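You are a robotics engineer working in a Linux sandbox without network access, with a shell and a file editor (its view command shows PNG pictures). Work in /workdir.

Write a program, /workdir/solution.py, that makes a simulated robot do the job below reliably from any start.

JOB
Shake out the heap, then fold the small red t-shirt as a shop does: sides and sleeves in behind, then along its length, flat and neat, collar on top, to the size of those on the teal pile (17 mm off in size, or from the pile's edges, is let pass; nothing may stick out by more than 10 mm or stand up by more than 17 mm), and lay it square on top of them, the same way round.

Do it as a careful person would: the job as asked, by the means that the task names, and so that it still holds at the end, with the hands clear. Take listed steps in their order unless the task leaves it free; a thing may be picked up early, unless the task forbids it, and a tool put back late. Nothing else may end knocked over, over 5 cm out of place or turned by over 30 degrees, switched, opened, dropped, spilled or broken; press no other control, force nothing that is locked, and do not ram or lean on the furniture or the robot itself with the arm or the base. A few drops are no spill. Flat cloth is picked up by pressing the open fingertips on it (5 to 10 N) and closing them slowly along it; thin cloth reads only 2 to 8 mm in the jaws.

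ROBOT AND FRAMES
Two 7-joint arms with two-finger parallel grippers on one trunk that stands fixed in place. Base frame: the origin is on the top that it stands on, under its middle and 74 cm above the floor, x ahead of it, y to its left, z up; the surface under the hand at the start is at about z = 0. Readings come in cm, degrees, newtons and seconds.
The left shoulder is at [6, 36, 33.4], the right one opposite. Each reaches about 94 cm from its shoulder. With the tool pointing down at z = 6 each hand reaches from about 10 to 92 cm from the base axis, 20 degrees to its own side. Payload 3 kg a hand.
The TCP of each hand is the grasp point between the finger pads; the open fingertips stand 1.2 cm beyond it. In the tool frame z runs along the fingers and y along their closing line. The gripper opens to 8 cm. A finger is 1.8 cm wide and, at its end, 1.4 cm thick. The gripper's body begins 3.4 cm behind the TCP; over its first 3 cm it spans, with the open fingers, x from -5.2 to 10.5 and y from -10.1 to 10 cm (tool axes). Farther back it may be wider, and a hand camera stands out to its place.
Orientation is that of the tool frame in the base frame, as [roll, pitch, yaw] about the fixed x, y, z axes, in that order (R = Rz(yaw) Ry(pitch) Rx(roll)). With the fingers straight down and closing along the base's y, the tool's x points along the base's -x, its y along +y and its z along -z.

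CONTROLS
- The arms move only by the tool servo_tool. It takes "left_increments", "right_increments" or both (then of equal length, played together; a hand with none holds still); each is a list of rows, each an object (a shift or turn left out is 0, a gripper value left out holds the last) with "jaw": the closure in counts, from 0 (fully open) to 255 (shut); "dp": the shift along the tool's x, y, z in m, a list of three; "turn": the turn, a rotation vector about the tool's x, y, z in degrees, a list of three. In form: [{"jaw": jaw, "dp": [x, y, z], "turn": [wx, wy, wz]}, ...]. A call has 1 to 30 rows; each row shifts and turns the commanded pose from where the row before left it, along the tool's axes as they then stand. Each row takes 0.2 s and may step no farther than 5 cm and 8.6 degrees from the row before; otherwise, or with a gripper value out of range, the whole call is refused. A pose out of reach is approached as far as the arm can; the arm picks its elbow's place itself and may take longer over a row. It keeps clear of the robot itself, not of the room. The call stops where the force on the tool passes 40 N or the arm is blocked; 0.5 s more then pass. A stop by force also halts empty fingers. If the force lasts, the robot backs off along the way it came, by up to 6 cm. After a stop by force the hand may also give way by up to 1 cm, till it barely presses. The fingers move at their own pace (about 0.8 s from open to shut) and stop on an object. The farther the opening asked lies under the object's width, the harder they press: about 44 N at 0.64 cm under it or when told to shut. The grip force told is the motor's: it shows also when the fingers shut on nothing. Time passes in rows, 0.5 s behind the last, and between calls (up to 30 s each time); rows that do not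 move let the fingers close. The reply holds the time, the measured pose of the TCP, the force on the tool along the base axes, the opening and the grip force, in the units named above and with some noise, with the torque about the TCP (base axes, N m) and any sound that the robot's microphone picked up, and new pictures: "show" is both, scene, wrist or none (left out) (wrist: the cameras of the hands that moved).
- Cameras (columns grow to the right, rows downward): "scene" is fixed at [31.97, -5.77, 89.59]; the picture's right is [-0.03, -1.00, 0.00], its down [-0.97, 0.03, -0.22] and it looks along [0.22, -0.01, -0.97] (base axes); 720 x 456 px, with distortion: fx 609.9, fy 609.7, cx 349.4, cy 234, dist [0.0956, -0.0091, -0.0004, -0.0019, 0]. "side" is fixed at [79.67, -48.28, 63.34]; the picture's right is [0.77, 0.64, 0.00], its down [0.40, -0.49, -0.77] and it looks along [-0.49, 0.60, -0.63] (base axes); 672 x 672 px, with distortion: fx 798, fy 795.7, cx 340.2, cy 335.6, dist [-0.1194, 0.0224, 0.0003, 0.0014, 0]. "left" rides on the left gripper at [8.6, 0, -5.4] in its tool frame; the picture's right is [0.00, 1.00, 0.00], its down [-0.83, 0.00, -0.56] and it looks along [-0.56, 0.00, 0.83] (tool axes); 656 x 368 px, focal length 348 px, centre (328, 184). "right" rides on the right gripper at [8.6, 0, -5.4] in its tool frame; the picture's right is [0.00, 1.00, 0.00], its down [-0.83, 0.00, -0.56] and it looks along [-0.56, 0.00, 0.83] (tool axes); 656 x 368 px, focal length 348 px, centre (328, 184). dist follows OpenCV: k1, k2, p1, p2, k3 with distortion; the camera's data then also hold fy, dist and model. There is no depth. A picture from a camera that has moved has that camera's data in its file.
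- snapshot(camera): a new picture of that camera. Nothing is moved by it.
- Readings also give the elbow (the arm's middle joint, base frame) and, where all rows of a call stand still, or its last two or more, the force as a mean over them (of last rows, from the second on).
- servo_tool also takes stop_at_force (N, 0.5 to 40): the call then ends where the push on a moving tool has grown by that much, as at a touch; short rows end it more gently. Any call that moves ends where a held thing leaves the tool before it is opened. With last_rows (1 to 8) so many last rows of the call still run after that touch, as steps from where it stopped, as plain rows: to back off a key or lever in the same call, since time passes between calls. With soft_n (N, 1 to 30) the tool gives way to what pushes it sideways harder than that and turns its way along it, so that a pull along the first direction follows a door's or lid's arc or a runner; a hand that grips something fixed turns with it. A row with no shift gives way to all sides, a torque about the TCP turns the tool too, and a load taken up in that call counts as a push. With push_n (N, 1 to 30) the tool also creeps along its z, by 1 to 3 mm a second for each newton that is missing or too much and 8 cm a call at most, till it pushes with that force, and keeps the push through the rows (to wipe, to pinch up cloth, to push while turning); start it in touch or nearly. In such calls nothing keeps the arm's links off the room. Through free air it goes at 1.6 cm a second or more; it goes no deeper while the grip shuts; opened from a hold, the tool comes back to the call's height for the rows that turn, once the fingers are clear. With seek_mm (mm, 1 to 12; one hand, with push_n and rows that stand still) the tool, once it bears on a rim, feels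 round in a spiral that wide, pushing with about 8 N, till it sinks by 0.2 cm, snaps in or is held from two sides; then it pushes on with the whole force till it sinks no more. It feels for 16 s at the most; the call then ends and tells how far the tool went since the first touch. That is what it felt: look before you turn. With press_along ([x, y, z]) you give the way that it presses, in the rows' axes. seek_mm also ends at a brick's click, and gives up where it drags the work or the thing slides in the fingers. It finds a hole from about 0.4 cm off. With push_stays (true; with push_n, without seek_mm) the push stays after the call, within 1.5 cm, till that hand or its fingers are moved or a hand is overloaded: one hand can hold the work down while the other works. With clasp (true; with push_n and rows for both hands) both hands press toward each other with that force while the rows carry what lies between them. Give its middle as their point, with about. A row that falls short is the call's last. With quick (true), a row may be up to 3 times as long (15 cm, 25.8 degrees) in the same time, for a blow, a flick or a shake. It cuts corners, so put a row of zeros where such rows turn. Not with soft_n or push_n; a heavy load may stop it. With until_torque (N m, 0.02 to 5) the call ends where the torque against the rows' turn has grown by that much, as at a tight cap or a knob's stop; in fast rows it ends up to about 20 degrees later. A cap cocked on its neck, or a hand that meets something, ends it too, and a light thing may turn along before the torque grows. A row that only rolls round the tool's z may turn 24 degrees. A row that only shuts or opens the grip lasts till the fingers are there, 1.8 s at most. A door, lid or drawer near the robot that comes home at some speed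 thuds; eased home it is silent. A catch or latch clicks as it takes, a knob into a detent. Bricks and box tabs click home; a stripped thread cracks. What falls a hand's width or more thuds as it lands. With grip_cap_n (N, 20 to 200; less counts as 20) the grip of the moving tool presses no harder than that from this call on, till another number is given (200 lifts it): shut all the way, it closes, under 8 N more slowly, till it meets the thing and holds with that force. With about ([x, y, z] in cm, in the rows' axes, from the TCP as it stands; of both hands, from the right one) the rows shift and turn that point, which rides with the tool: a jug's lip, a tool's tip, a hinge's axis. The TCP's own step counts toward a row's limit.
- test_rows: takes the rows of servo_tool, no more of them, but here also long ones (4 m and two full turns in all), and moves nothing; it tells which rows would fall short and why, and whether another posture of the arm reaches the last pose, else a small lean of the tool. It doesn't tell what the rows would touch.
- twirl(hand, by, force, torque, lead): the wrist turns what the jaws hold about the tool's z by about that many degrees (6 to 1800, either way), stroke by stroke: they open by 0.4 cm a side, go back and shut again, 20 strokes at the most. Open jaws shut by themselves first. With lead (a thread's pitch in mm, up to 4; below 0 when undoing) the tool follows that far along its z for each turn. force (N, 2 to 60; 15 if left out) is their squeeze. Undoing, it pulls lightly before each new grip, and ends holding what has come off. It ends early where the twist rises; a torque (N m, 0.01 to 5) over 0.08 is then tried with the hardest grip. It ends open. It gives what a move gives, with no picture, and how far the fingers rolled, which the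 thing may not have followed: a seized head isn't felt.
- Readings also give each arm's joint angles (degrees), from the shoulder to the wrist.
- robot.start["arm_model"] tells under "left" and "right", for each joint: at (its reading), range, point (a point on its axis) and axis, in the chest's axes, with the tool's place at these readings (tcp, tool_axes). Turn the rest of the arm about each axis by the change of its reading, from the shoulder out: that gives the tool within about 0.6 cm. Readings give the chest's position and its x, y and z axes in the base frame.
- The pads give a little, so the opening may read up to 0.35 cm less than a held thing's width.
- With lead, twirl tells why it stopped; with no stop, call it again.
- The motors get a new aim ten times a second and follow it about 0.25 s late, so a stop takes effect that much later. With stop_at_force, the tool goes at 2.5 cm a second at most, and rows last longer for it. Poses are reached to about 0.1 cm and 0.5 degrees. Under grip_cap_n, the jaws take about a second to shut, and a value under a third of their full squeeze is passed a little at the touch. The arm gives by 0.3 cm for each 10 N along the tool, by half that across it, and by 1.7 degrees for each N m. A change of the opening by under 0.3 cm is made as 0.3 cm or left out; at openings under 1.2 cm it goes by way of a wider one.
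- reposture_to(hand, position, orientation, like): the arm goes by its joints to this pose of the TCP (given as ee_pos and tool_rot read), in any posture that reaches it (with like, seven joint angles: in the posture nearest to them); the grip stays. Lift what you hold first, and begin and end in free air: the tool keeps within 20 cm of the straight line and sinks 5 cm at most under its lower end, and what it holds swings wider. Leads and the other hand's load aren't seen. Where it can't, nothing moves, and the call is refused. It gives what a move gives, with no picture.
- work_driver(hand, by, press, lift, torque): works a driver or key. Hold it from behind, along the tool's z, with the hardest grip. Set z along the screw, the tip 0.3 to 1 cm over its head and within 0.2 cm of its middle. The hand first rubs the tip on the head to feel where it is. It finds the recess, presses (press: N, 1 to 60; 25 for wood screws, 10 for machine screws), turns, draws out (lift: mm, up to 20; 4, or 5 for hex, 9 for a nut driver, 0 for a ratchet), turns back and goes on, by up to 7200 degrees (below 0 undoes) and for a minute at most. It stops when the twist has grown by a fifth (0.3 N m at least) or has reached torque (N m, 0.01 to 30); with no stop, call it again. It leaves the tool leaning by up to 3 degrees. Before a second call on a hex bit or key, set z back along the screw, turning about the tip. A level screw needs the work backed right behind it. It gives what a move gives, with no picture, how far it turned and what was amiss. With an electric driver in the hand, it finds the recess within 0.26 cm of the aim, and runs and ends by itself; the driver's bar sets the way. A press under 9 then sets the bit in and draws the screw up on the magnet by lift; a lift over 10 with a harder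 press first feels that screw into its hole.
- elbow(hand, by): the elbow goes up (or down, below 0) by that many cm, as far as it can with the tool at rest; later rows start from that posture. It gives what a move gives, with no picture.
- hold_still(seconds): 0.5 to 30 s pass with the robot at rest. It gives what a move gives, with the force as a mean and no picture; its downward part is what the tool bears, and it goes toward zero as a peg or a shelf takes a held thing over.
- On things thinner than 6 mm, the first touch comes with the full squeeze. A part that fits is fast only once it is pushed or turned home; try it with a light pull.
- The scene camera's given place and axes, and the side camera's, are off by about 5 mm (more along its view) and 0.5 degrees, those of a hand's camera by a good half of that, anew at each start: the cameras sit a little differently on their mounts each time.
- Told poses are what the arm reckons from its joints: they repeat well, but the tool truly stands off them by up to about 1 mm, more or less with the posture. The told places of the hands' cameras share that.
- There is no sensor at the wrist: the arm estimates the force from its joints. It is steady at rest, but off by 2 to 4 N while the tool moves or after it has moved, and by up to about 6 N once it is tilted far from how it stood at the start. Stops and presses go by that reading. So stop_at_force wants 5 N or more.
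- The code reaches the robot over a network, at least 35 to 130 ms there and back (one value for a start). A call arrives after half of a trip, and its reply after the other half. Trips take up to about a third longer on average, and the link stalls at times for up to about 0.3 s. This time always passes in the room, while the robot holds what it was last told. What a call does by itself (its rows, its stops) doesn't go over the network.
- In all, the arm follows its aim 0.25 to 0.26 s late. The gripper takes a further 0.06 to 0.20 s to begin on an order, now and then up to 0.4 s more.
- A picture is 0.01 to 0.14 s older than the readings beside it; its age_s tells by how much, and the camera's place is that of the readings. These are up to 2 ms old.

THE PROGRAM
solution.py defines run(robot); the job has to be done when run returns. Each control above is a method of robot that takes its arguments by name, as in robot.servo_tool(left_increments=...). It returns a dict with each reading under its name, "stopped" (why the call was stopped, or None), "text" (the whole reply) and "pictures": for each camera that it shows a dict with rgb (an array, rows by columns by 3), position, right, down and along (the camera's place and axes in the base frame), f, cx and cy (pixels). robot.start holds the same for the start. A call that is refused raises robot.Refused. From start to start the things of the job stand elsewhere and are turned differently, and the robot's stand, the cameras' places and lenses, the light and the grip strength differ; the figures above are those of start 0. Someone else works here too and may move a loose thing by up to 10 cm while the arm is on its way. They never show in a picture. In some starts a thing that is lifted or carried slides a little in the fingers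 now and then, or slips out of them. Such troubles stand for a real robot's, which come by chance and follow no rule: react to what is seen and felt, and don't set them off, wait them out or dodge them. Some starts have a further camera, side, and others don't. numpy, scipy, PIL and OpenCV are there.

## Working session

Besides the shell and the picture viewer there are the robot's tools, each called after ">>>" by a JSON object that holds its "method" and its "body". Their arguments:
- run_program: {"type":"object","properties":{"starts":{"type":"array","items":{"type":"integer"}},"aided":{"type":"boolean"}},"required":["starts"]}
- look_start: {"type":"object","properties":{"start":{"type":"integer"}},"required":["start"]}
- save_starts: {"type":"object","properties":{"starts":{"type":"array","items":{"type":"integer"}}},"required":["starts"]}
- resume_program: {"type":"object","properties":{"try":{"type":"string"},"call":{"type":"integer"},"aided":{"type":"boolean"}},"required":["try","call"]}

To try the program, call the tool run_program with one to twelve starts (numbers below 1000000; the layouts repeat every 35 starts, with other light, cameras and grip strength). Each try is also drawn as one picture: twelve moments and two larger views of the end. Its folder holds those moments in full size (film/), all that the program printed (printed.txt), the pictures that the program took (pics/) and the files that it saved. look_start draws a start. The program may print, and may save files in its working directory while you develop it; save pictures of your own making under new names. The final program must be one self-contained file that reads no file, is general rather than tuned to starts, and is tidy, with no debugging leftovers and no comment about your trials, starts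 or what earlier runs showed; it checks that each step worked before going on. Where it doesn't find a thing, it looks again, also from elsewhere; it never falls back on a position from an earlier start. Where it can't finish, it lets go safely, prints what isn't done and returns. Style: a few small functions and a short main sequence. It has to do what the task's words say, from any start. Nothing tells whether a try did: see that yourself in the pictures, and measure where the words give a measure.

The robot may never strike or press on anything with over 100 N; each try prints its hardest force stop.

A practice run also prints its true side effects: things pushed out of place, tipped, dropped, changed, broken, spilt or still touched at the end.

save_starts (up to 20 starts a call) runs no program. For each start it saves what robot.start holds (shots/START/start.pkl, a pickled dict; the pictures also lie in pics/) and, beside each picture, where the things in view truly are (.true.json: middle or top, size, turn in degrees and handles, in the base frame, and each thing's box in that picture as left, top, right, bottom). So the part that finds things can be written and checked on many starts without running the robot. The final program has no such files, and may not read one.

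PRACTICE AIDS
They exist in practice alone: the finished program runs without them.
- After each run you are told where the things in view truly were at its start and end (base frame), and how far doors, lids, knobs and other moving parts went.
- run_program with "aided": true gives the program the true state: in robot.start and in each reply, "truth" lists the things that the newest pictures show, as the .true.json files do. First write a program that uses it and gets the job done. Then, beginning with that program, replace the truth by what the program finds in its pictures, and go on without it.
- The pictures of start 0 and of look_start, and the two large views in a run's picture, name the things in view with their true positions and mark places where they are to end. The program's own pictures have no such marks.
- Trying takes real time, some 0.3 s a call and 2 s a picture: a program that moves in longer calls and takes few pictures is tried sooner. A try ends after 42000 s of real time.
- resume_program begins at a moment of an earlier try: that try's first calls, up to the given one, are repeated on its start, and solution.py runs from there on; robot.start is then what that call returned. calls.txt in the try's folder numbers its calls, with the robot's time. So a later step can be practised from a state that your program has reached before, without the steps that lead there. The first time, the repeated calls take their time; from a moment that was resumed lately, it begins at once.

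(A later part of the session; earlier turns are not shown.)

```bash
cd /workdir && cat src/a_head* src/b_maps* src/c_arms*
```

```text
"""Shake out a red t-shirt, fold it as a shop does and lay it on the teal pile.

Lengths are in cm and angles in degrees, in the robot's base frame. The shirt's own
coordinates are u (across, from the middle) and v (from the hem toward the collar).
"""
from collections import namedtuple
from contextlib import suppress
from functools import reduce
from itertools import product

import cv2
import numpy as np
from scipy.optimize import minimize
from scipy.spatial.transform import Rotation

LEFT, RIGHT = BOTH = (0, 1)
NAMES = ("left", "right")
SIDES = np.array([1, -1])


class Trouble(Exception):
    """A step did not come out as it should."""


class NoRoom(Trouble):
    """Trying again would not help."""


def require(condition, complaint):
    if not condition:
        raise Trouble(complaint)


# ---------------------------------------------------------------- plane geometry

def norm(v):
    return np.linalg.norm(v, axis=-1)


def unit(v):
    v = np.asarray(v, float)
    return v / np.maximum(norm(v), 1e-9)[..., None]


def heading(v):
    return np.degrees(np.arctan2(v[..., 1], v[..., 0]))


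def direction(angle):
    return np.stack([np.cos(np.radians(angle)), np.sin(np.radians(angle))], -1)


def wrap(angle, middle=0, period=360):
    return (angle - middle + period / 2) % period - period / 2 + middle


class Frame(namedtuple("Frame", "origin angle")):
    """Coordinates on the table: v runs along `angle` and u to the left of it."""

    def at(self, uv):
        uv = np.asarray(uv, float)
        return self.origin + uv[..., :1] * direction(self.angle + 90) + uv[..., 1:] * direction(self.angle)

    def local(self, xy):
        return (xy - self.origin) @ direction(np.array([self.angle + 90, self.angle])).T


def frames_of(grid):
    """Many frames at once, from rows of [x, y, angle]."""
    return Frame(grid[:, None, :2], grid[:, None, 2])


def trace(corners, step=1.0):
    """Evenly spaced points along a polyline."""
    corners = np.asarray(corners, float)
    run = np.r_[0, np.cumsum(norm(np.diff(corners, axis=0)))]
    at = np.linspace(0, run[-1], max(int(round(run[-1] / step)), 1) + 1)
    return np.stack([np.interp(at, run, column) for column in corners.T], -1)


# ---------------------------------------------------------------- pictures as maps of the table

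CELL = 0.2
MAP_ORIGIN = np.array([-6.0, -76.0])
MAP_XY = (MAP_ORIGIN + CELL * np.stack(np.mgrid[:530, :760], -1)).astype(np.float32)
FINGER_ROW = 272  # below this row a hand camera sees its own fingers


def sample(picture, xy, z):
    """Colours that a hand camera saw at the points xy of height z, and whether it saw them."""
    ray = np.concatenate([xy, np.full(xy.shape[:-1] + (1,), z)], -1) - picture["position"]
    depth = np.maximum(ray @ picture["along"], 1e-3)
    column = picture["f"] * (ray @ picture["right"]) / depth + picture["cx"]
    row = picture["f"] * (ray @ picture["down"]) / depth + picture["cy"]
    seen = (column > 1) & (column < picture["rgb"].shape[1] - 2) & (row > 1) & (row < FINGER_ROW)
    colours = cv2.remap(picture["rgb"].astype(np.float32), column.astype(np.float32), row.astype(np.float32),
                        cv2.INTER_LINEAR, borderMode=cv2.BORDER_REPLICATE)
    return colours + 1e-3, seen


def lookup(layer, xy):
    """A map's values at the points xy."""
    index = np.clip(np.rint((xy - MAP_ORIGIN) / CELL).astype(int), 0, np.array(layer.shape) - 1)
    return layer[index[..., 0], index[..., 1]]


def area(mask):
    return mask.sum() * CELL ** 2


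def opened(mask, size):
    disc = cv2.getStructuringElement(cv2.MORPH_ELLIPSE, (int(size / CELL) | 1,) * 2)
    return cv2.morphologyEx(mask.astype(np.uint8), cv2.MORPH_OPEN, disc) > 0


def depth_in(mask):
    """Distance from a mask's edge: positive inside, negative outside."""
    inside, outside = (cv2.distanceTransform(np.pad(m, 1, constant_values=rim).astype(np.uint8), cv2.DIST_L2, 5)
                       for m, rim in ((mask, False), (~mask, True)))
    return CELL * np.where(mask, inside[1:-1, 1:-1] - 0.5, 0.5 - outside[1:-1, 1:-1])


def largest(mask, convex=False):
    """The largest patch of a mask, with its holes filled."""
    contours, _ = cv2.findContours(mask.astype(np.uint8), cv2.RETR_EXTERNAL, cv2.CHAIN_APPROX_NONE)
    patch = np.zeros(mask.shape, np.uint8)
    if contours:
        contour = max(contours, key=cv2.contourArea)
        cv2.fillPoly(patch, [cv2.convexHull(contour) if convex else contour], 1)
    return patch > 0


def tints(colours):
    """Log ratios red to green and green to blue, which shadows hardly change."""
    return np.log(colours[..., 0] / colours[..., 1]), np.log(colours[..., 1] / colours[..., 2])


def balanced(picture, table):
    """The picture with its colours scaled so that the table's wood, which is bright and yellow, is neutral."""
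    colours, seen = sample(picture, MAP_XY[::3, ::3], 0)
    wood = colours[seen & table[::3, ::3]]
    require(len(wood) > 50, "the table is not in view")
    wood = wood[wood[:, 1] >= 0.7 * np.percentile(wood[:, 1], 93)]
    wood = wood[tints(wood)[1] >= np.percentile(tints(wood)[1], 45)]
    return dict(picture, rgb=(picture["rgb"] + np.float32(4)) / np.median(wood, axis=0))


def is_red(colours):
    redness, yellowness = tints(colours)
    return redness - 0.5 * yellowness > 0.24


def is_teal(colours):
    return tints(colours)[0] < -0.42


def is_tray(colours):
    """The tray and the shirts on it are less yellow than the wood."""
    return (tints(colours)[1] < -0.09) | is_teal(colours) | is_red(colours)


def agreed(pictures, test, z, xy=MAP_XY):
    """Where the test holds at height z in every picture that shows the place."""
    passed, shown = np.ones(xy.shape[:2], bool), np.zeros(xy.shape[:2], bool)
    for picture in pictures:
        colours, seen = sample(picture, xy, z)
        passed &= test(colours) | ~seen
        shown |= seen
    return passed & shown


def best_span(places, weights):
    """The interval of places, to the nearest half cm, whose weights have the greatest sum."""
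    sums = np.r_[0, np.cumsum(np.bincount(np.rint(2 * (places - places.min())).astype(int), weights))]
    end = np.argmax(sums - np.minimum.accumulate(sums))
    return places.min() - 0.25 + np.array([np.argmin(sums[:end + 1]), end]) / 2


def best_rectangle(votes):
    """Mask of the rectangle that gathers the most votes."""
    xy, weights = MAP_XY[::4, ::4].reshape(-1, 2), votes[::4, ::4].ravel()
    found = []
    for angle in np.arange(0.5, 90):
        frame = Frame(np.zeros(2), angle)
        uv, spans = frame.local(xy), np.zeros((2, 2))
        within = weights > -np.inf
        for axis in (0, 1) * 3:
            spans[axis] = best_span(uv[:, axis], np.where(within, weights, 0) + 0.5 * (not spans.any()))
            within = (uv[:, axis] > spans[axis, 0]) & (uv[:, axis] < spans[axis, 1])
        found.append((weights[((uv > spans[:, 0]) & (uv < spans[:, 1])).all(1)].sum(), frame, spans))
    _, frame, spans = max(found, key=lambda entry: entry[0])
    uv = frame.local(MAP_XY)
    return ((uv > spans[:, 0]) & (uv < spans[:, 1])).all(-1)


def find_table(pictures):
    """The table's top: the rectangle that is most like the wood right in front of the robot."""
    votes, shown = np.zeros(MAP_XY.shape[:2]), np.zeros(MAP_XY.shape[:2])
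    for picture in pictures:
        colours, seen = sample(balanced(picture, norm(MAP_XY - (34, 0)) < 33), MAP_XY, 0)
        red, green, blue = np.moveaxis(cv2.blur(colours, (5, 5)), -1, 0)
        woodiness = 1.35 * np.minimum(1.06 * red, green) - blue
        vote = np.clip(8 * (woodiness / np.percentile(woodiness[seen], 96) - 0.66), -1, 1)
        votes += seen * np.where((red > 1.4 * green) | (green > 1.4 * red), -0.1, vote)
        shown += seen
    return best_rectangle(np.where(shown > 0, votes / np.maximum(shown, 1), -0.05))


# ---------------------------------------------------------------- the arms: reach and clearance
# A pose is [x, y, z, yaw, tilt x, tilt y] of the fingertips. Untilted, the fingers point down, close across
# the yaw and have their camera behind them; the tilt is the way and the angle by which they point aside.
# A station holds the poses of the left and the right hand, a path is an array of stations, and further
# leading axes hold alternative paths.

TIP = 1.2
EMPTY_GAP = 0.08  # shut fingers read less than this with no cloth between them
CAMERA_PLACE, CAMERA_SLANT = np.array([8.6, 0, -5.4 - TIP]), 26
SHOULDERS = np.array([[6.0, 36.0, 33.4], [6.0, -36.0, 33.4]])
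UPPER_ARM, FOREARM, WRIST_OFFSET, HAND_LENGTH = 32.7, 39.3, 8.8, 21.9
# The balls that stand for an arm. Three places and a radius each: for the upper arm along it, out of the elbow's
# crook and sideways; for the forearm likewise from the wrist back; for the hand in the tool's axes.
UPPER_BALLS = np.array([[0, 0, 6, 7], [0, 0, -6, 7], [15, 4, 0, 7.5], [32.7, 0, 5.5, 6.5], [32.7, 0, -5.5, 6.5]])
FORE_BALLS = np.array([[30, 6.3, 0, 6.5], [21, 4.5, 1.5, 7], [13, 2.8, 7.5, 3.7], [7, 1.5, 9, 3.3], [0, 0, 8, 5], [0, 0, 1, 5]])
HAND_BALLS = np.array([[0, 0, -25.4, 5], [0, 0, -20.5, 4.8], [0, 0, -14.5, 4.8], [0, 6.8, -8.5, 3.8], [0, -6.8, -8.5, 3.8],
                       [8, 0, -7, 3.2], [0, 0, -7.5, 4.5], [0, 0, -2, 2.5]])
BALL_RADII = np.concatenate([UPPER_BALLS, FORE_BALLS, HAND_BALLS])[:, 3]
BALL_DOUBTS = np.r_[[3] * 8, 2.5, 0.5, [0] * 9]  # the robot picks its elbows' places itself
UNDERSIDE = np.array([[x, y, -4.6] for x, y in ((-5.2, 0), (10.5, 0), (-3, 10), (3, 10), (-3, -10), (3, -10),
                                                (0, 5), (0, -5), (9, 3), (9, -3), (5, 0))])
COLUMNS = np.array([[6, 36, 10.8, 11.5], [6, -36, 10.8, 11.5], [0, 0, 3.7, 7]])  # x, y, radius to keep out of, radius of the foot
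TILTS = np.vstack([(0, 0)] + [size * direction(np.arange(0, 360, 360 / count))
                              for size, count in ((10, 6), (20, 8), (32, 10), (45, 10))])  # along and across the yaw
COMFORT = 2.0  # a margin beyond this is worth nothing more
LEAST_MERIT = -4.0  # the model is cautious: down to this, the arms mostly find a way
CHANCE = np.random.default_rng(0)

MIDDLE = np.array([46.0, 0.0])  # of the space that both arms reach with ease
HOME = np.array([[47.0, 22, 44, -90, 0, 0], [47, -22, 44, 90, 0, 0]])


def poses(xy, z, yaw, tilt=np.zeros(2)):
    return np.stack(np.broadcast_arrays(xy[..., 0], xy[..., 1], z, yaw, tilt[..., 0], tilt[..., 1]), -1).astype(float)


def tool_axes(pose):
    """The tool's x, y and z axes as the rows of a matrix."""
    angle, way = np.radians(norm(pose[..., 4:]))[..., None], unit(pose[..., 4:])
    rows = []
    for level in (-direction(pose[..., 3]), direction(pose[..., 3] + 90)):
        part = (level * way).sum(-1, keepdims=True)
        rows.append(np.concatenate([level + part * (np.cos(angle) - 1) * way, part * np.sin(angle)], -1))
    return np.stack(rows + [np.concatenate([np.sin(angle) * way, -np.cos(angle)], -1)], -2)


def middle_yaw(hand, xy):
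    """The yaw at which the last joint stands in the middle of its range."""
    return heading(xy - SHOULDERS[hand, :2]) - 45 * SIDES[hand]


def square_to(axis, way):
    """The unit vector at right angles to an axis that is nearest to the given way."""
    return unit(way - (way * axis).sum(-1, keepdims=True) * axis)


def hand_room(pose, room):
    """The margin by which a hand keeps off the pile, the tray and the table."""
    body = pose[..., None, :3] + UNDERSIDE @ tool_axes(pose)
    over_pile = np.maximum(1.6 - lookup(room.tray_depth, body[..., :2]), 3 * (body[..., 2] - room.pile_top - 0.5))
    over_tray = np.maximum(-2 * lookup(room.tray_depth, pose[..., :2]) - 7, 3 * (pose[..., 2] - room.pile_top + 1))
    margin = np.min([over_pile.min(-1), over_tray, 4 * (body[..., 2].min(-1) - 0.8)], 0)
    return np.minimum(margin, 3 * margin)


def arm_at(hand, pose, room):
    """Middles of the balls that stand for an arm, and its margin of reach and of room for the hand."""
    shoulder, axes = SHOULDERS[hand], tool_axes(pose)
    along = axes[..., 2, :]
    top = pose[..., :3] - HAND_LENGTH * along
    offset = square_to(along, shoulder + (0, 0, 15) - top)
    wrist = top + WRIST_OFFSET * offset
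    span, out = norm(wrist - shoulder), unit(wrist - shoulder)
    ahead = np.clip((span ** 2 + UPPER_ARM ** 2 - FOREARM ** 2) / (2 * span * UPPER_ARM), -1, 0.99)[..., None]
    upper = ahead * out + np.sqrt(1 - ahead ** 2) * square_to(out, np.array([0, 0, 1]))
    elbow = shoulder + UPPER_ARM * upper
    fore = unit(elbow - wrist)
    upper_axes = np.stack([upper, square_to(upper, -out), unit(np.cross(upper, out))], -2)
    fore_axes = np.stack([fore, square_to(fore, out), SIDES[hand] * np.cross(offset, along)], -2)
    balls = np.concatenate([shoulder + UPPER_BALLS[:, :3] @ upper_axes, wrist[..., None, :] + FORE_BALLS[:, :3] @ fore_axes,
                            pose[..., None, :3] + HAND_BALLS[:, :3] @ axes], -2)

    twist = np.abs(pose[..., 3] - middle_yaw(hand, pose[..., :2]))
    bend = np.degrees(np.arccos(np.clip(-(fore * along).sum(-1), -1, 1)))
    leaning_back = -UPPER_ARM * (upper[..., :2] * unit(out[..., :2])).sum(-1)
    columns = norm(balls[..., 5:, None, :2] - COLUMNS[:, :2]) - COLUMNS[:, 2] - BALL_RADII[5:, None]
    columns[..., :4, :2] = np.inf  # the forearm passes above the shoulders, though not above the mast
    return balls, np.min([np.maximum(1.5 * (70.3 - span), 69 - span), 1.5 * (span - room.least_span), (155 - twist) / 5, (165 - bend) / 5,
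                          2 * columns.min((-1, -2)), elbow[..., 0] + 3, 12 - leaning_back, (pose[..., 0] - 10) / 2,
                          lookup(room.air_depth, balls[..., 10:, :2]).min(-1), lookup(room.air_depth, elbow[..., :2]) + 7,
                          hand_room(pose, room)], 0)


def gap_between(balls, others):
    squares = (balls ** 2).sum(-1)[..., None] + (others ** 2).sum(-1)[..., None, :] - 2 * balls @ others.swapaxes(-1, -2)
    return (np.sqrt(np.abs(squares)) - np.add.outer(*[BALL_RADII + BALL_DOUBTS] * 2)).min((-1, -2))


def margins(stations, room):
    """By how much each station is in reach and clear of the robot, the table and the pile."""
    found = []
    for part in np.array_split(stations.reshape(-1, 2, 6), stations.size // 12000 + 1):
        (left, left_margin), (right, right_margin) = (arm_at(hand, part[:, hand], room) for hand in BOTH)
        uncrossed = 5 + 20 * unit(part[:, LEFT, :2] - part[:, RIGHT, :2])[:, 1]
        found.append(np.min([left_margin, right_margin, uncrossed, gap_between(left, right)], 0))
    return np.concatenate(found).reshape(stations.shape[:-2])


def leant(pose, tilt, room):
    """The pose tilted farther along its yaw and across it; on the table, where both fingers have to touch, only along."""
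    along, across = direction(pose[..., 3]), direction(pose[..., 3] + 90)
    roll = np.maximum(tilt[..., :1], room.least_roll - (pose[..., 4:] * along).sum(-1, keepdims=True))
    pitch = np.where(pose[..., 2:3] < 4, 0, tilt[..., 1:])
    return poses(pose, pose[..., 2], pose[..., 3], pose[..., 4:] + roll * along + pitch * across)


def tilted(stations, room):
    """The stations with each hand at the tilt that gives the most room."""
    options = leant(stations, TILTS[:, None, None], room)
    arms = [arm_at(hand, options[..., hand, :], room) for hand in BOTH]
    costs, rows = 0.03 * np.moveaxis(norm((options - stations)[..., 4:]), -1, 0), np.arange(len(stations))
    picks = [(np.minimum(margin, COMFORT) - cost).argmax(0) for (_, margin), cost in zip(arms, costs)]
    for hand in BOTH * 2:
        balls, margin = arms[hand]
        gap = gap_between(balls, arms[1 - hand][0][picks[1 - hand], rows])
        picks[hand] = (1.5 * np.minimum(margin, COMFORT) + np.minimum(gap, COMFORT) - 2 * costs[hand]).argmax(0)
    return np.stack([options[picks[hand], rows, hand] for hand in BOTH], -2)


def eased(paths, room):
    """The paths with the hands tilted where they are short of room, and each path's merit: its margin, less for tilts."""
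    paths, found = paths.copy(), margins(paths, room)
    tight = np.argwhere((found < COMFORT) & (found.min(-1, keepdims=True) > -18))
    for first in range(0, len(tight), 60):
        index = tuple(tight[first:first + 60].T)
        paths[index] = tilted(paths[index], room)
        found[index] = margins(paths[index], room)
    return paths, np.minimum(found, 1.5 * COMFORT).min(-1) - 0.03 * norm(paths[..., 4:]).mean((-1, -2))


def best_of(paths, room, bonus=0, least=LEAST_MERIT):
    """The best of some alternative paths."""
    paths, merits = eased(np.asarray(paths), room)
    require(merits.max() > least, "the arms have no room for the next move")
    return paths[np.argmax(np.where(merits < min(merits.max(), 0), -np.inf, merits + bonus))]


def cut(path, hands, step):
    """Stations along a path, from its start on, each within a row's step of the one before."""
    moves = np.diff(path, axis=0)[:, hands]
    turning = (np.abs(moves[..., 3]) + 0.6 * norm(moves[..., 4:])) / 7 + norm(moves[..., 4:]) / 17
    ends = np.r_[0, np.cumsum(np.maximum((norm(moves[..., :3]) + 0.15 * turning) / step, turning).max(1) + 1e-3)]
    at = np.linspace(0, ends[-1], int(ends[-1]) + 2)[1:]
    return np.stack([np.interp(at, ends, column) for column in path.reshape(-1, 12).T], -1).reshape(-1, 2, 6)


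def variants(path, room, hands, scatter):
    """A path with its own and with evenly changing tilts, varied by the scatter; the most promising first."""
    k, count = np.linspace(0, 1, len(path) + 1)[1:, None, None], 20 if scatter else 1
    amid, at_end = CHANCE.normal(0, scatter, (2, 2 * count, 1, 2, 2))
    change = amid * np.minimum(1, 5 * np.minimum(k, 1 - k)) + 0.6 * at_end * k
    paths = np.repeat(path[None], 2 * count, 0)
    paths[count:, ..., 4:] = np.linspace(path[0, :, 4:], path[-1, :, 4:], len(path))
    paths = np.where(np.isin(BOTH, hands)[:, None], leant(paths, change, room), path)
    paths = paths[(hand_room(paths, room) > np.minimum(hand_room(path, room), 0) - 0.1).all((1, 2))]
    wobble = norm(np.diff(paths[..., 4:], axis=1)).sum((1, 2))
    return paths[np.argsort(0.015 * wobble - np.minimum(margins(paths, room), COMFORT).min(1))[:6]]


def facing_hands(left, right, left_z, right_z, turn):
    """Stations with the hands facing each other; at no turn the left one is to the left of the right one."""
    return np.stack(np.broadcast_arrays(poses(left, left_z, turn - 90), poses(right, right_z, turn + 90)), -2)


def parked(hand, room, other_poses):
    """A pose for a hand that is well aside and clear of the other one's poses."""
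    spots = np.concatenate([reach * direction(SIDES[hand] * np.arange(40, -61, -10)) for reach in (40, 30, 55)])
    spots = poses(SHOULDERS[hand, :2] + spots, 32, -45 * SIDES[hand])
    balls, margin = arm_at(hand, spots, room)
    gap = gap_between(balls, arm_at(1 - hand, other_poses[:, None], room)[0]).min(0)
    return spots[np.argmax(np.minimum(np.minimum(margin, gap / 2 - 1), COMFORT))]


def one_hand(hand, line, room):
    """The path of one hand through a line of poses, with the other hand parked."""
    return np.where(np.arange(2)[:, None] == hand, line[:, None], parked(1 - hand, room, line))


def swing(start, end, count=7):
    """Stations between two others, the hands turning about their middle."""
    k = np.linspace(0, 1, count + 2)[1:-1]
    path = start + k[:, None, None] * (end - start)
    first, last = (station[LEFT, :2] - station[RIGHT, :2] for station in (start, end))
    angles = [wrap(heading(line), station[:, 3].mean() + 90) for line, station in ((first, start), (last, end))]
    half = np.interp(k, (0, 1), (norm(first), norm(last)))[:, None] / 2 * direction(np.interp(k, (0, 1), angles))
    path[..., :2] = path[..., :2].mean(1, keepdims=True) + SIDES[:, None] * half[:, None]
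    return path


def crowding(station, moves):
    """How much the arms crowd each other if, from a station on, one hand after the other goes to its place in another."""
    gaps = []
    for hand, goal in moves:
        path = np.linspace(station, np.where(np.arange(2)[:, None] == hand, goal, station), 11)[1:]
        gaps.append(gap_between(*(arm_at(side, path[:, side], EMPTY_ROOM)[0] for side in BOTH)))
        station = path[-1]
    return np.maximum(4 - np.array(gaps), 0).sum()


def moved(station, by=(0, 0), z=None):
    """The station shifted over the table, and set to another height."""
    station = station + np.r_[by, 0, 0, 0, 0]
    if z is not None:
        station[..., 2] = z
    return station


# ---------------------------------------------------------------- the arms: moving

class Rig:
    """The robot with its latest readings and what it knows of its surroundings."""

    def __init__(self, robot):
        self.robot, self.now = robot, robot.start
        self.room, self.pile, self.tray_shift = EMPTY_ROOM, None, np.zeros(2)

    def tool(self, hand):
        turn = Rotation.from_euler("xyz", self.now[NAMES[hand] + "_tool_rot"], degrees=True)
        return np.array(self.now[NAMES[hand] + "_ee_pos"]), turn

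    def pose(self, hand):
        place, turn = self.tool(hand)
        _, closing, along = turn.as_matrix().T
        tip, tilt = place + TIP * along, unit(along[:2]) * np.degrees(np.arccos(np.clip(-along[2], -1, 1)))
        untilted = tool_axes(poses(tip, 0, 0, tilt)) @ closing
        return poses(tip, tip[2], wrap(heading(untilted * (-1, 1, 1)) - 90, middle_yaw(hand, tip[:2])), tilt)

    def station(self):
        return np.stack([self.pose(hand) for hand in BOTH])

    def is_at(self, station, hands):
        return norm((self.station() - station)[hands, :3]).max() < 2

    def gaps(self, hands=BOTH):
        return np.array([self.now[NAMES[hand] + "_finger_gap"] for hand in hands])

    def check_hold(self, hands=BOTH):
        require(self.gaps(hands).min() > EMPTY_GAP, "the cloth slipped out of the fingers")

    def rows(self, hand, path, jaws):
        place, turn = self.tool(hand)
        rows = []
        for index, pose in enumerate(path[:, hand]):
            axes = tool_axes(pose)
            next_place, next_turn = pose[:3] - TIP * axes[2], Rotation.from_matrix(axes.T)
            rows.append({"dp": (turn.inv().apply(next_place - place) / 100).tolist(),
                         "turn": (turn.inv() * next_turn).as_rotvec(degrees=True).tolist()})
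            if index in jaws:
                rows[-1]["jaw"] = int(round(255 * (1 - jaws[index] / 8)))
            place, turn = next_place, next_turn
        return rows

    def play(self, path, hands=BOTH, jaws=(), **options):
        """One call with a row for each station; jaws maps row numbers to openings."""
        rows = {NAMES[hand] + "_increments": self.rows(hand, np.asarray(path), jaws) for hand in hands}
        self.now = self.robot.servo_tool(**rows, **options)

    def passable(self, path, hands, scatters):
        """The first variant of a path that the robot reckons it can follow, or else the path itself."""
        for scatter in scatters:
            for variant in variants(path, self.room, hands, scatter):
                some = variant[np.linspace(0, len(path) - 1, min(len(path), 30)).astype(int)]
                reply = self.robot.test_rows(**{NAMES[hand] + "_increments": self.rows(hand, some, ()) for hand in hands})
                if "would fall short" not in reply["text"]:
                    return variant
        return path

    def go(self, *legs, hands=BOTH, step=4.6, opening=None, **options):
        """Move through stations and paths; where an arm falls short, go on from there with other tilts."""
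        path, scatters, hitches = np.concatenate([np.reshape(leg, (-1, 2, 6)) for leg in legs]), (0, 7, 14), 0
        while len(path):
            self.raise_elbows(hands, 9 if hitches else 12)
            here = self.station()[None]
            path = self.passable(cut(np.concatenate([here, path]), hands, step), hands, scatters)
            path = cut(np.concatenate([here, path]), hands, step)
            self.play(path[:30], hands, () if opening is None else {0: opening}, **options)
            done, stop = len(path[:30]), self.now["stopped"]
            if stop and "blocked" not in stop:
                return require("stop_at_force" in options, "a move was cut short: " + stop)
            if stop and "arm near" not in stop:  # an elbow has swung out against something
                self.raise_elbows(hands, 0)
                hitches += 2
            if stop or not self.is_at(path[done - 1], hands):
                done, hitches = norm((path[:30] - self.station())[:, hands, :3]).sum(1).argmin() + 1, hitches + 1
                require(hitches < 6, "a move is blocked or out of reach")
                done, scatters = min(done, len(path) - 1), (7, 14)
            path = path[done:]

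    def reposture(self, hand, pose):
        """Take one hand to a pose by the joints, with the elbow up."""
        axes, bearing = tool_axes(pose), heading(pose[:2] - SHOULDERS[hand, :2])
        self.now = self.robot.reposture_to(
            hand=NAMES[hand], position=(pose[:3] - TIP * axes[2]).tolist(),
            orientation=Rotation.from_matrix(axes.T).as_euler("xyz", degrees=True).tolist(),
            like=np.array([-SIDES[hand] * bearing, 0, 0, 125, 0, 55, SIDES[hand] * (pose[3] - bearing)]).tolist())
        if self.now["stopped"]:
            raise Trouble("a move was cut short: %s" % self.now["stopped"])

    def jump(self, goal):
        """Take the empty hands to a station in free air, one after the other."""
        here, room = self.station(), self.room
        if here[:, 2].min() < 15:
            raised = moved(here, 4 * unit(MIDDLE - here[:, :2].mean(0)), np.maximum(here[:, 2], 18))
            with suppress(Trouble):
                self.go(eased(raised[None], room)[0])
        aside = np.array([parked(hand, room, goal[None, 1 - hand]) for hand in BOTH])
        plans = [plan for hand in BOTH for plan in (
            [(hand, goal), (1 - hand, goal)], [(1 - hand, aside), (hand, goal), (1 - hand, goal)],
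            [(hand, HOME), (1 - hand, aside), (hand, goal), (1 - hand, goal)])]
        for plan in sorted(plans, key=lambda plan: 2 * len(plan) + crowding(self.station(), plan)):
            with suppress(self.robot.Refused):
                for hand, station in plan:
                    if np.abs(self.pose(hand) - station[hand]).max() > 2:
                        self.reposture(hand, station[hand])
                return
        raise Trouble("the arms find no way to the next place")

    def raise_elbows(self, hands, sag):
        """Swing the elbows back up that stand farther than the sag from their highest place."""
        for hand in hands:
            if norm(arm_at(hand, self.pose(hand), EMPTY_ROOM)[0][3:5].mean(0) - self.now[NAMES[hand] + "_elbow"]) > sag:
                with suppress(self.robot.Refused):
                    self.now = self.robot.elbow(hand=NAMES[hand], by=20)

    def travel(self, goal, height, **options):
        """Go to a station by the clearest of several ways at the given height."""
        here, ways = self.station(), []
        start, end = (poses(station, np.maximum(station[:, 2], height), station[:, 3]) for station in (here, goal))
        straight = start + np.linspace(0, 1, 9)[1:-1, None, None] * (end - start)
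        for way in (straight, swing(start, end)):
            for detour in ((0, 0), MIDDLE - way[3, :, :2].mean(0), (10, 0)):
                ways.append(np.concatenate([[start], way + np.hanning(9)[1:-1, None, None] * np.r_[detour, 0, 0, 0, 0], [end]]))
        spread = [norm(way[:, LEFT, :2] - way[:, RIGHT, :2]) for way in ways]
        strain = np.array([np.abs(line - np.linspace(line[0], line[-1], len(line))).max() for line in spread])
        self.go(best_of(ways, self.room, -0.3 * strain - np.tile((0, 0.8, 0.8), 2)), goal, **options)

    def picture(self, hand):
        picture = self.robot.snapshot(camera=NAMES[hand])["pictures"][NAMES[hand]]
        return {key: np.asarray(picture[key]) for key in ("rgb", "position", "right", "down", "along", "f", "cx", "cy")}
```

```bash
cd /workdir && cat src/d_seeing* src/e_plans*
```

```text
# ---------------------------------------------------------------- finding things

Box = namedtuple("Box", "frame width length")  # the frame's origin is the middle
Room = namedtuple("Room", "table table_depth feet_depth free_depth air_depth tray_depth pile_top least_roll least_span",
                  defaults=[-90, 26])
EMPTY_ROOM = Room(None, None, None, None, np.full(MAP_XY.shape[:2], 99.0), np.full(MAP_XY.shape[:2], -99.0), 0.0)
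PILE_TOP = 4.2  # a tray and two folded shirts
TRAY_RIM = 3.5  # how far the tray stands out round them at the most
TRAY_HALF = np.array([12.1, 13.6])
TRAY = trace(TRAY_HALF * [(1, 1), (1, -1), (-1, -1), (-1, 1), (1, 1)])

# Half the outline of a flat t-shirt of this cut, from the hem's middle round to the neck.
HEM_CORNER, ARMPIT, CUFF_LOW, CUFF_HIGH, SHOULDER, NECK_SIDE, NECK = HALF_SHIRT = np.array(
    [(15.9, 0), (15.9, 23.8), (20, 25), (24, 33), (14, 39.1), (5.2, 42.5), (0, 41.5)])
MIRROR = np.array([-1, 1])
SHIRT = trace(np.vstack([HALF_SHIRT, HALF_SHIRT[::-1] * MIRROR, HEM_CORNER]))
BODY = SHIRT[(SHIRT[:, 1] < ARMPIT[1] - 2) | (np.abs(SHIRT[:, 0]) < SHOULDER[0] - 1)]


def survey(rig, aside):
    """Pictures of the whole table from both hands."""
    pictures = []
    for tilt in (0, -23, -45):
        rig.jump(poses(np.array([[42, 20 + aside], [42, -20 - aside]]), 47, 0, np.array([tilt, 0])))
        pictures += [rig.picture(hand) for hand in BOTH]
    return pictures


def view_options(room, target, angle, distance, slant):
    """For each way to look at a point [x, y, z] from two opposite sides: its merit, the hand and its two stations."""
    for hand, off, less, aside in product(BOTH, (0, 20, -20, 45, -45, 70, -70, 90), (0, 5, 10), (0, 8, -8)):
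        yaws, lean = wrap(angle + off, middle_yaw(hand, target[:2]) - 90, 180) + np.array([0, 180]), slant - less
        pose = poses(target, target[2] + distance * np.cos(np.radians(lean)), yaws, (lean - CAMERA_SLANT) * direction(yaws))
        pose[:, :2] -= distance * np.sin(np.radians(lean)) * direction(yaws) + aside * direction(yaws[0] + 90)
        pose[:, :3] -= CAMERA_PLACE @ tool_axes(pose)
        path = one_hand(hand, pose, room)
        cost = abs(off) / 60 + less / 5 + abs(aside) / 6 + 0.01 * norm(target - SHOULDERS[hand])
        yield min(2 * margins(path, room).min(), 4) - cost, hand, path


def opposite_views(rig, target, angle, distance, slant):
    """Two pictures of a point by one hand, slanting in from opposite sides, best along the angle."""
    options = sorted(view_options(rig.room, target, angle, distance, slant), key=lambda option: -option[0])
    for _, hand, path in options[:24:6]:
        with suppress(Trouble):
            path, pictures = best_of([path], rig.room) if margins(path, rig.room).min() < 0 else path, []
            for station in sorted(path, key=lambda station: abs(station - rig.station())[hand, 3]):
                rig.jump(station)
                pictures.append(balanced(rig.picture(hand), rig.room.table))
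            return pictures
    raise Trouble("the cameras get no view of the work")


def box_round(mask, angle):
    """The least rectangle round a mask, with its length nearest to the given angle."""
    points = MAP_XY[mask]
    frames = [Frame(np.zeros(2), angle + turn) for turn in np.arange(-45, 45, 0.5)]
    ends = np.array([np.percentile(frame.local(points[::3]), (0.5, 99.5), axis=0) for frame in frames])
    frame = frames[np.argmin(np.diff(ends, axis=1).prod(-1))]
    low, high = np.percentile(frame.local(points), (0.05, 99.95), axis=0)
    return Box(Frame(frame.at((low + high) / 2), frame.angle), *(high - low + CELL))


def patch_in(pictures, test, z, where):
    return largest(opened(agreed(pictures, test, z) & where, 0.6))


def aligned(pictures, test, z, where):
    """Two opposite views, each moved half way to the other, which cancels the camera's mounting error."""
    masks = [patch_in([picture], test, z, where).astype(np.float32) for picture in pictures]
    both = np.logical_and(*(sample(picture, MAP_XY, z)[1] for picture in pictures)) & where
    first, second = (np.where(both, 2 * mask - 1, 0).astype(np.float32) for mask in masks)
    match = cv2.matchTemplate(np.pad(first, 12), second * (depth_in(both) > 12 * CELL), cv2.TM_CCORR)
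    shift = np.r_[CELL * (np.array(np.unravel_index(match.argmax(), match.shape)) - 12), 0]
    return [dict(picture, position=picture["position"] + k * shift) for picture, k in zip(pictures, (-0.5, 0.5))]


def measure_pile(pictures, where):
    """The top shirt of the pile; its frame points to the collar, which is the end with the blunt corners."""
    mask = patch_in(pictures, is_teal, PILE_TOP, where)
    require(area(mask) > 200, "the pile is not in view")
    box = box_round(mask, 0)
    whole = patch_in(aligned(pictures, is_teal, PILE_TOP - 1, where), is_teal, PILE_TOP - 1, where)
    fills = []
    for angle in box.frame.angle + np.arange(0, 360, 90):
        end = box_round(whole, angle)
        strip = np.stack(np.meshgrid(np.linspace(-0.45, 0.45, 30) * end.width, end.length / 2 - np.linspace(0.2, 2.5, 12)), -1)
        fills.append((lookup(whole, end.frame.at(strip)).mean() + (end.width > end.length), angle, end))
    _, angle, end = min(fills)
    return Box(Frame(box.frame.origin, angle), end.width, end.length)


def room_round(table, pile):
    """What is free on the table, given the pile on its tray and the robot's feet."""
    tray = depth_in((np.abs(pile.frame.local(MAP_XY)) < np.divide(pile[1:], 2) + TRAY_RIM).all(-1))
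    feet = (norm(MAP_XY[..., None, :] - COLUMNS[:, :2]) - COLUMNS[:, 3]).min(-1)
    air = np.maximum(depth_in(table) + 3, np.minimum(34 - np.abs(MAP_XY[..., 1]), 62 - MAP_XY[..., 0]))
    return Room(table, depth_in(table), feet, np.minimum(-tray - 0.5, feet), air, tray, 5.0)


def free_spot(room):
    """A place within easy reach with bare table all round."""
    spare = np.minimum(room.free_depth, room.table_depth)
    return MAP_XY.reshape(-1, 2)[(np.minimum(spare, 22) - 0.3 * norm(MAP_XY - MIDDLE)).argmax()]


def red_patch(pictures, table, z=0.3):
    mask = patch_in(pictures, is_red, z, depth_in(table) > -0.5)
    require(area(mask) > 80, "the red shirt is not in view")
    return mask


def corners_of(mask, reach):
    """The convex corners of a mask's outline, with how far the outline turns at each."""
    contour = max(cv2.findContours(mask.astype(np.uint8), cv2.RETR_EXTERNAL, cv2.CHAIN_APPROX_NONE)[0], key=len)
    points = MAP_XY[contour[:, 0, 1], contour[:, 0, 0]]
    points = trace(np.vstack([points, points[:1]]), 0.25)[:-1]
    count = int(reach / 0.25)
    turn = wrap(heading(np.roll(points, -count, 0) - points) - heading(points - np.roll(points, count, 0)))
    turn *= np.sign(turn.sum())
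    peaks = (turn >= np.max([np.roll(turn, k) for k in range(-count, count + 1)], 0)) & (turn > 25)
    return points[peaks], turn[peaks]


def is_new(pairs, tried):
    """Whether pairs of points differ from the pair that was tried last."""
    return norm(np.asarray(pairs)[..., None, :] - tried).min(-1, initial=np.inf).max(-1) > 7


def far_tips(mask, tried):
    """Pairs of tips that stick out of a crumpled shirt, the sharpest and farthest apart first."""
    tips, turn = corners_of(mask, 2.5)
    pairs = np.transpose(np.triu_indices(len(tips), 1))
    worth = norm(np.diff(tips[pairs], axis=1))[:, 0] + 0.03 * np.minimum(turn[pairs], 90).sum(1) + 30 * is_new(tips[pairs], tried)
    order = np.argsort(-worth)[:6]
    return tips[pairs[order]], worth[order]


def find_hem(mask, tried):
    """The best match of two square corners a hem's width apart: its frame, its width and its misfit."""
    depth, (tips, _), found = depth_in(mask), corners_of(mask, 3), [(None, 0, np.inf)]
    for a in tips:
        for b in tips[np.abs(norm(tips - a) - 2 * HEM_CORNER[0] + 2) < 3.5]:
            frame, width = Frame((a + b) / 2, heading(a - b) - 90), norm(a - b)
            if lookup(depth, frame.at((0, 6))) > 0 and is_new((a, b), tried):
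                rim = trace(np.array([(-1, 9), (-1, 0), (1, 0), (1, 9)]) * (width / 2, 1))
                misfit = [np.minimum(np.abs(lookup(depth, frame.at(line))), 3).mean() for line in (rim, SHIRT)]
                found.append((frame, width, misfit[0] + 0.2 * misfit[1] + 0.1 * abs(width - 2 * HEM_CORNER[0] + 2)))
    return min(found, key=lambda entry: entry[2])


def fitted(mask, frame, outline):
    """The frame, near the given one, in which an outline best follows the mask's edge."""
    depth = depth_in(mask)

    def misfit(change):
        points = Frame(frame.origin + change[:2], frame.angle + 2 * change[2]).at(outline)
        return np.minimum(np.abs(lookup(depth, points)), 2).mean()

    best = minimize(misfit, np.zeros(3), method="Nelder-Mead", options=dict(initial_simplex=np.eye(4, 3) * 1.5, xatol=0.02))
    return Frame(frame.origin + best.x[:2], frame.angle + 2 * best.x[2])


def edge_of(mask, frame, start, way):
    """The last point of a mask on a line, in the frame's coordinates."""
    line = np.asarray(start, float) + np.arange(0, 45, 0.05)[:, None] * unit(way)
    return line[np.flatnonzero(np.r_[True, lookup(mask, frame.at(line))[1:]])[-1]]


def cuff_of(mask, frame, side):
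    """The upper, outer corner of a sleeve, also where its end lies doubled over."""
    return max((edge_of(mask, frame, (0, v), (side, 0)) for v in range(29, 36)), key=lambda point: point @ (side, 0.5))


def misfit_of(mask, frame, outline, percent=90):
    """How far so much of an outline lies from the mask's edge at the most."""
    return np.percentile(np.abs(lookup(depth_in(mask), frame.at(outline))), percent)


def centred(mask, frame, places):
    """The frame along the middle of a folded shirt, and the shirt's widths at the places v."""
    edges = np.array([[edge_of(mask, frame, (0, v), (side, 0))[0] for side in SIDES] for v in places])
    slope, offset = np.polyfit(places, edges.mean(1), 1)
    return Frame(frame.at((offset, 0)), frame.angle + np.degrees(slope)), edges @ SIDES


def bounds_of(mask, frame):
    """The least and the greatest [u, v] of a mask."""
    return np.percentile(frame.local(MAP_XY[mask]), (0.05, 99.95), axis=0)


def collar_of(mask, frame, room):
    """How far along the frame the collar's tips lie; beyond the table's edge the mask does not show them."""
    seen = lookup(room.table_depth, frame.at([NECK_SIDE, NECK_SIDE * MIRROR])).max() > 1
    return max(bounds_of(mask, frame)[1, 1], 0 if seen else NECK_SIDE[1] + 0.4)


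def edges_of(mask, frame):
    """The least and the greatest [u, v] of the main run of a mask's four edges, whatever sticks out."""
    low, high = bounds_of(mask, frame)
    starts = [(low + high) / 2 + np.linspace(-0.4, 0.4, 17)[:, None] * (high - low) * (1 - way) for way in np.eye(2)]
    return np.array([[np.median([edge_of(mask, frame, start, sign * way) @ way for start in line])
                      for way, line in zip(np.eye(2), starts)] for sign in (-1, 1)])


def detail(picture, xy, z, fine, coarse):
    """The picture's fine pattern of light and dark on a grid of points."""
    brightness = np.log(sample(picture, xy, z)[0].sum(-1))
    return cv2.GaussianBlur(brightness, (0, 0), fine) - cv2.GaussianBlur(brightness, (0, 0), coarse)


def neckline_contrast(pictures, collar, z):
    """How clearly the deep arc of the front's neckline shows below the collar's tips."""
    step, scores = 0.06, []
    xy = collar.at(np.stack(np.meshgrid(np.arange(-7, 7, step), np.arange(-11, -2, step)), -1))
    u = np.arange(-4, 4, step)
    for picture in pictures:
        pattern = detail(picture, xy, z, 1.5, 6)
        pattern = np.clip(pattern / pattern[:int(7 / step)].std(), -3, 3)
        scores.append(max(-pattern[((apex + 11 + bend * u ** 2) / step).astype(int), ((u + shift + 7) / step).astype(int)].mean()
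                          for apex in np.arange(-7.6, -5, 0.1) for bend in (0.08, 0.1, 0.12, 0.14)
                          for shift in np.arange(-1.5, 1.6, 0.25)))
    return np.mean(scores)


def relief(pictures, xy, heights):
    """For each point, the height at which two pictures match best; not a number where they match at none."""
    matches = []
    for z in heights:
        first, second = (detail(picture, xy, z, 0.8, 4) for picture in pictures)
        both, *each = (cv2.GaussianBlur(product, (0, 0), 5) for product in (first * second, first ** 2, second ** 2))
        matches.append(cv2.GaussianBlur(both / np.sqrt(each[0] * each[1] + 1e-12), (0, 0), 6))
    return np.where(np.max(matches, 0) > 0.6, heights[np.argmax(matches, 0)], np.nan)


def unevenness(pictures, mask, frame):
    """How far the highest part of a packet on the pile stands above most of it."""
    xy = frame.at(np.stack(np.meshgrid(*[np.arange(*ends, 0.08) for ends in bounds_of(mask, frame).T]), -1))
    heights = np.where(lookup(depth_in(mask), xy) > 1, relief(pictures, xy, PILE_TOP + np.arange(0, 6, 0.1)), np.nan)
    if np.isnan(heights).all():
        return 0.0
    return cv2.erode(np.nan_to_num(heights), np.ones((11, 11))).max() - np.nanmedian(heights)


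def close_look(rig, frame, v, z, distance):
    """Two opposite pictures of the cloth that lies round the place v of the frame at the height z, and its mask."""
    pictures = opposite_views(rig, np.r_[frame.at((0, v)), z], frame.angle, distance, 18)
    pictures = aligned(pictures, is_red, z, rig.room.table)
    return pictures, red_patch(pictures, rig.room.table, z)


def look_at_pile(rig):
    tray = box_round(rig.room.tray_depth > 0, 0).frame
    pictures = opposite_views(rig, np.r_[tray.origin, PILE_TOP], tray.angle + 45, 46, 25)
    return measure_pile(pictures, norm(MAP_XY - tray.origin) < 26)


def look_at_tray(rig, guess):
    """The frame of the tray that stands near the guessed one."""
    pictures = opposite_views(rig, np.r_[guess.origin, PILE_TOP], guess.angle + 45, 50, 18)
    near = (norm(MAP_XY - guess.origin) < 32) & rig.room.table & (rig.room.feet_depth > -1)
    mask = opened(agreed(aligned(pictures, is_tray, 0.8, near), is_tray, 0.8) & near, 0.6)
    grid = np.r_[guess.origin, guess.angle] + list(product(range(-16, 17), range(-16, 17), range(-15, 16, 5)))
    best = grid[np.minimum(np.abs(lookup(depth_in(mask), frames_of(grid).at(TRAY))), 2).sum(1).argmin()]
    tray = fitted(mask, Frame(best[:2], best[2]), TRAY)
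    note("tray", pictures, mask=mask, frame=tuple(tray), value=(tuple(tray), misfit_of(mask, tray, TRAY, 60)))
    require(misfit_of(mask, tray, TRAY, 60) < 0.8, "the tray is not in view")
    return tray


# ---------------------------------------------------------------- the paths of each step
# The functions take a frame, or many at once, and give both ways of sharing the work between the hands.

HEM_INSET = 1.6  # how far from its corners the hem is held
HEM_HALF = HEM_CORNER[0] - HEM_INSET
GRIP_HALF = 7.0  # how far from its middle the hem is held once the sides are in
CARRY_HALF = 5.9  # the same for the packet's fold; held farther out, the sides swing out as it hangs
PUT_DROP, PUT_ON, TAPER = 3.2, 0.7, (-0.1, 1.0)
Lay = namedtuple("Lay", "merit frame way next_way half")
FOLDING = 2  # the next way after the last lay; 0 and 1 are the ways to pick up the hem


def either_way(a, b, a_z, b_z, angle):
    """Paths with the left hand on a, and on b; a lies to the left of b, seen along the angle."""
    return np.stack([facing_hands(a, b, a_z, b_z, wrap(angle)), facing_hands(b, a, b_z, a_z, wrap(angle + 180))])


def paired(frame, a, b, turn=0):
    """Paths through two lines of [u, v, z]; a lies to the left of b, seen along the frame after the turn."""
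    return either_way(frame.at(a[:, :2]), frame.at(b[:, :2]), a[:, 2], b[:, 2], frame.angle + turn)


def abreast(frame, half, v, z):
    """Paths with the hands side by side, across the frame."""
    line = np.stack(np.broadcast_arrays(half, np.asarray(v, float), z), -1)
    return paired(frame, line, line * (-1, 1, 1))


def pick_paths(frame, half=HEM_HALF, v=0.6):
    """Up from the table and toward the middle."""
    paths = abreast(frame, half, v, np.array([0, 18, 40]))
    paths[..., :2] += np.array([0, 0.3, 0.7])[:, None, None] * (MIDDLE - paths[..., :2].mean(-2, keepdims=True))
    return paths


def lay_paths(frame, half):
    """Slanting down and backward, so that the cloth trails out along the frame, and one station for the way out."""
    return abreast(frame, half, (47.5, 32.4, 17.6, 6, 2.8, 0), (41, 27.4, 14.2, 2.6, 1, 8))


def arcs(grips, creases, way, arch, thickness, count, opening=3.5):
    """For each grip, the line of [u, v, z] from where the open fingers are set down, over its crease, and out again."""
    turn = np.linspace(0, np.pi, count)[:, None]
    reach = ((creases - grips) @ way)[:, None, None]
    lines = np.concatenate([grips[:, None] + way * reach * (1 - np.cos(turn)), thickness + arch * reach * np.sin(turn)], -1)
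    lines[:, 0] = np.c_[grips - opening / 2 * way, (0, 0)]
    return np.concatenate([lines, lines[:, -1:] + np.r_[4 * way, 5]], 1)


def side_fold_paths(frame, side, grips, width, thickness, *details):
    """The first grip is at the sleeve, the second at the hem, where the crease runs farther in."""
    creases = side * np.array([[width / 2 + TAPER[0], 0], [width / 2 - TAPER[1], 0]])
    return paired(frame, *arcs(grips, creases, np.array([-side, 0]), 0.75, thickness, *details), -90)


def single_paths(frame, line, room):
    """Paths of either hand alone through a line of [u, v, z], with its fingers closing across the frame."""
    xy = frame.at(line[:, :2])
    return np.stack([one_hand(hand, poses(xy, line[:, 2], wrap(frame.angle, middle_yaw(hand, xy.mean(0)), 180)), room)
                     for hand in BOTH])


def length_fold_paths(frame, grips, crease, *details):
    return paired(frame, *arcs(grips, np.array([0, crease]), np.array([0, 1]), 0.6, 2.2, *details))


def transfer_paths(fold, bite, length, pile):
    """Up from the packet's fold, and down on the pile the other way, which turns the packet over."""
    hang, target = length - bite, Frame(pile.frame.origin, pile.frame.angle + 180)
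    return (abreast(fold, CARRY_HALF, np.r_[bite / 2 - 0.75, bite + hang * np.array([0.1, 0.5, 0.6])], (0, 5, 0.7 * hang, hang + 9)),
            abreast(target, CARRY_HALF, length / 2 - bite + PUT_ON - np.array([hang + 3, hang + 3, hang / 2 + 3, 3, 0]),
                    PILE_TOP + np.array([hang + 7, hang + 2.5, hang / 2 + 2.5, PUT_DROP + 0.6, PUT_DROP])))


def slide_paths(tray, shift, room):
    """Paths on the tray's rim and their margins: each hand pushing from behind, then each hand pulling from ahead."""
    paths = []
    for (turn, tilt, inset, period), hand in product(((180, 20, 0.3, 360), (0, 0, 0.6, 180)), BOTH):
        side = wrap(tray.angle, heading(shift) + turn, 90)
        rim = tray.origin + (np.abs(direction(side - tray.angle + 90)) @ TRAY_HALF - inset) * direction(side)
        yaw = wrap(side + 180, middle_yaw(hand, rim + shift / 2), period)
        paths.append(one_hand(hand, poses(np.linspace(rim, rim + shift, 28), 1.6, yaw, -tilt * direction(side)), room))
    return paths, margins(np.array(paths), room._replace(pile_top=-1)).min(1)


def carrying(room):
    """The room while the packet is carried: hands that point apart let its sides swing out, and tightly bent arms their elbows."""
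    return room._replace(least_roll=-4, least_span=31)


def merits_of(paths, room):
    return eased(paths, room)[1]


def spare_room(frames, outline, depth):
    return reduce(np.minimum, (lookup(depth, frames.at([point]))[..., 0] for point in outline))


def places_for(outline, room):
    """Rows of [x, y, angle], spread over the table, where an outline lies on free wood and the hands come near its foot."""
    grid = np.stack(np.meshgrid(np.arange(10, 80, 2.5), np.arange(-60, 60, 2.5), np.arange(-180, 180, 10)), -1)
    grid = CHANCE.permutation(grid.reshape(-1, 3))
    spare = spare_room(frames_of(grid), outline, np.minimum(room.free_depth, room.table_depth))
    grid = grid[spare >= min(0.5, np.sort(spare)[-150])]
    near = margins(abreast(frames_of(grid), HEM_HALF, (2.2,), 0), room).max((0, 2))
    return grid[near >= min(-10, np.sort(near)[-50])][:600]


def tray_shifts(pile, room):
    """The shifts of the tray that a hand can make and undo, none first, each with its cost and the pile and room after it."""
    yield np.zeros(2), 0, pile, room
    for distance, turn in product((7, 14, 21), (0, 90, 180, 270)):
        shift = distance * direction(pile.frame.angle + turn)
        there = Frame(pile.frame.origin + shift, pile.frame.angle)
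        reach = min(slide_paths(pile.frame, shift, room)[1].max(), slide_paths(there, -shift, room)[1][:2].max())
        if reach > LEAST_MERIT and spare_room(there, TRAY, np.minimum(room.table_depth + 2, room.feet_depth)) > 0:
            yield (shift, 1 + 0.1 * distance - 0.3 * min(reach, 0), pile._replace(frame=there),
                   room_round(room.table, Box(there, pile.width + 1, pile.length + 1)))


def helpful_shift(pile, room, rate):
    """The shift of the tray, mostly none, after which the pile and the room get the best rating."""
    best, chosen = -np.inf, None
    for shift, cost, *after in tray_shifts(pile, room):
        merit = min(rate(*after), 0) if best < -cost else -np.inf
        if merit - cost > best and (chosen is None or merit > LEAST_MERIT):
            best, chosen = merit - cost, shift
    return chosen


def put_merits(pile, room):
    """How well the hands can lay the packet on the pile, for either way of holding it."""
    return np.max([merits_of(transfer_paths(there.frame, 3, pile.length, there)[1], carrying(other)) - cost
                   for _, cost, there, other in tray_shifts(pile, room)], 0)


def fold_merits(frames, pile, put, room):
    """How well the arms can fold a shirt that lies in these frames and take it to the pile."""
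    crease = NECK_SIDE[1] - pile.length
    lift = transfer_paths(Frame(frames.at((0, crease)), frames.angle), 3, pile.length, pile)[0]
    steps = [length_fold_paths(frames, np.array([(GRIP_HALF, 1.2), (-GRIP_HALF, 1.2)]), crease, 2)]
    for side in SIDES:
        steps.append(side_fold_paths(frames, side, np.array([(22.5, 29.5), (14.5, 1.5)]) * (side, 1), pile.width, 1, 2))
    transfer = np.minimum(merits_of(lift[..., ::3, :, :], carrying(room)).T, np.where(put == put.max(), np.inf, put)).max(-1)
    merits = np.array([transfer] + [merits_of(paths, room).max(0) for paths in steps])
    return 0.8 * merits.min(0) + 0.2 * merits.mean(0)


def best_lays(room, outline, half, rate):
    """The best frame for each way to lay the shirt and each way to go on; `rate` gives their spare room and later merits."""
    grid = places_for(outline, room)
    for scatter in (2, 1, 0.5, 0):
        (spare, sequels), laying = rate(frames_of(grid)), merits_of(lay_paths(frames_of(grid), half), room)[:, None]
        merits = 0.8 * np.minimum(np.minimum(laying, sequels), spare) + 0.1 * (laying + sequels + np.minimum(spare, 4))
        best = grid[merits.argmax(-1)]
        grid = (best + scatter * np.vstack([np.zeros(3), CHANCE.normal(0, (1, 1, 3), (24, 3))])[:, None, None]).reshape(-1, 3)
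    return [Lay(merits[index].max(), Frame(best[index][:2], best[index][2]), *index, half) for index in np.ndindex(best.shape[:2])]


def lays_by_hem(pile, room):
    """Where the shirt can be laid flat by its hem: to be taken up afresh, and to be folded."""
    outline = np.minimum(SHIRT, SHOULDER[1])  # the collar may stand out over the table's edge
    put = put_merits(pile, room)
    room = room._replace(tray_depth=room.tray_depth + 0.5)  # the cloth does not land just where it should

    def rate(frames):
        spare = [spare_room(frames, SHIRT * (1, 1.05), room.free_depth) - 1, spare_room(frames, outline, room.table_depth),
                 spare_room(frames, SHIRT, room.table_depth) / 3 + 1.7]
        return np.min(spare, 0), np.vstack([merits_of(pick_paths(frames), room), fold_merits(frames, pile, put, room)])

    lays = best_lays(room, outline[::3], HEM_HALF + 0.5, rate)
    return [lay for lay in lays if lay.next_way != FOLDING], [lay for lay in lays if lay.next_way == FOLDING]


def lays_to_spread(room):
    """Where the shirt can be laid by its sleeves so that both hands then reach its hem."""
    outline = trace(np.array([(-21, 0), (21, 0), (15, 12), (15, 34), (-15, 34), (-15, 12), (-21, 0)]), 4)
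    depth = np.minimum(room.free_depth, room.table_depth + 1)

    def rate(frames):
        spare = np.minimum(spare_room(frames, outline, depth), spare_room(frames, [(-12, 44), (12, 44)], depth) / 2 + 4)
        return spare, merits_of(pick_paths(Frame(frames.at((0, 27)), frames.angle + 180)), room)

    return best_lays(room, outline, 23, rate)
```

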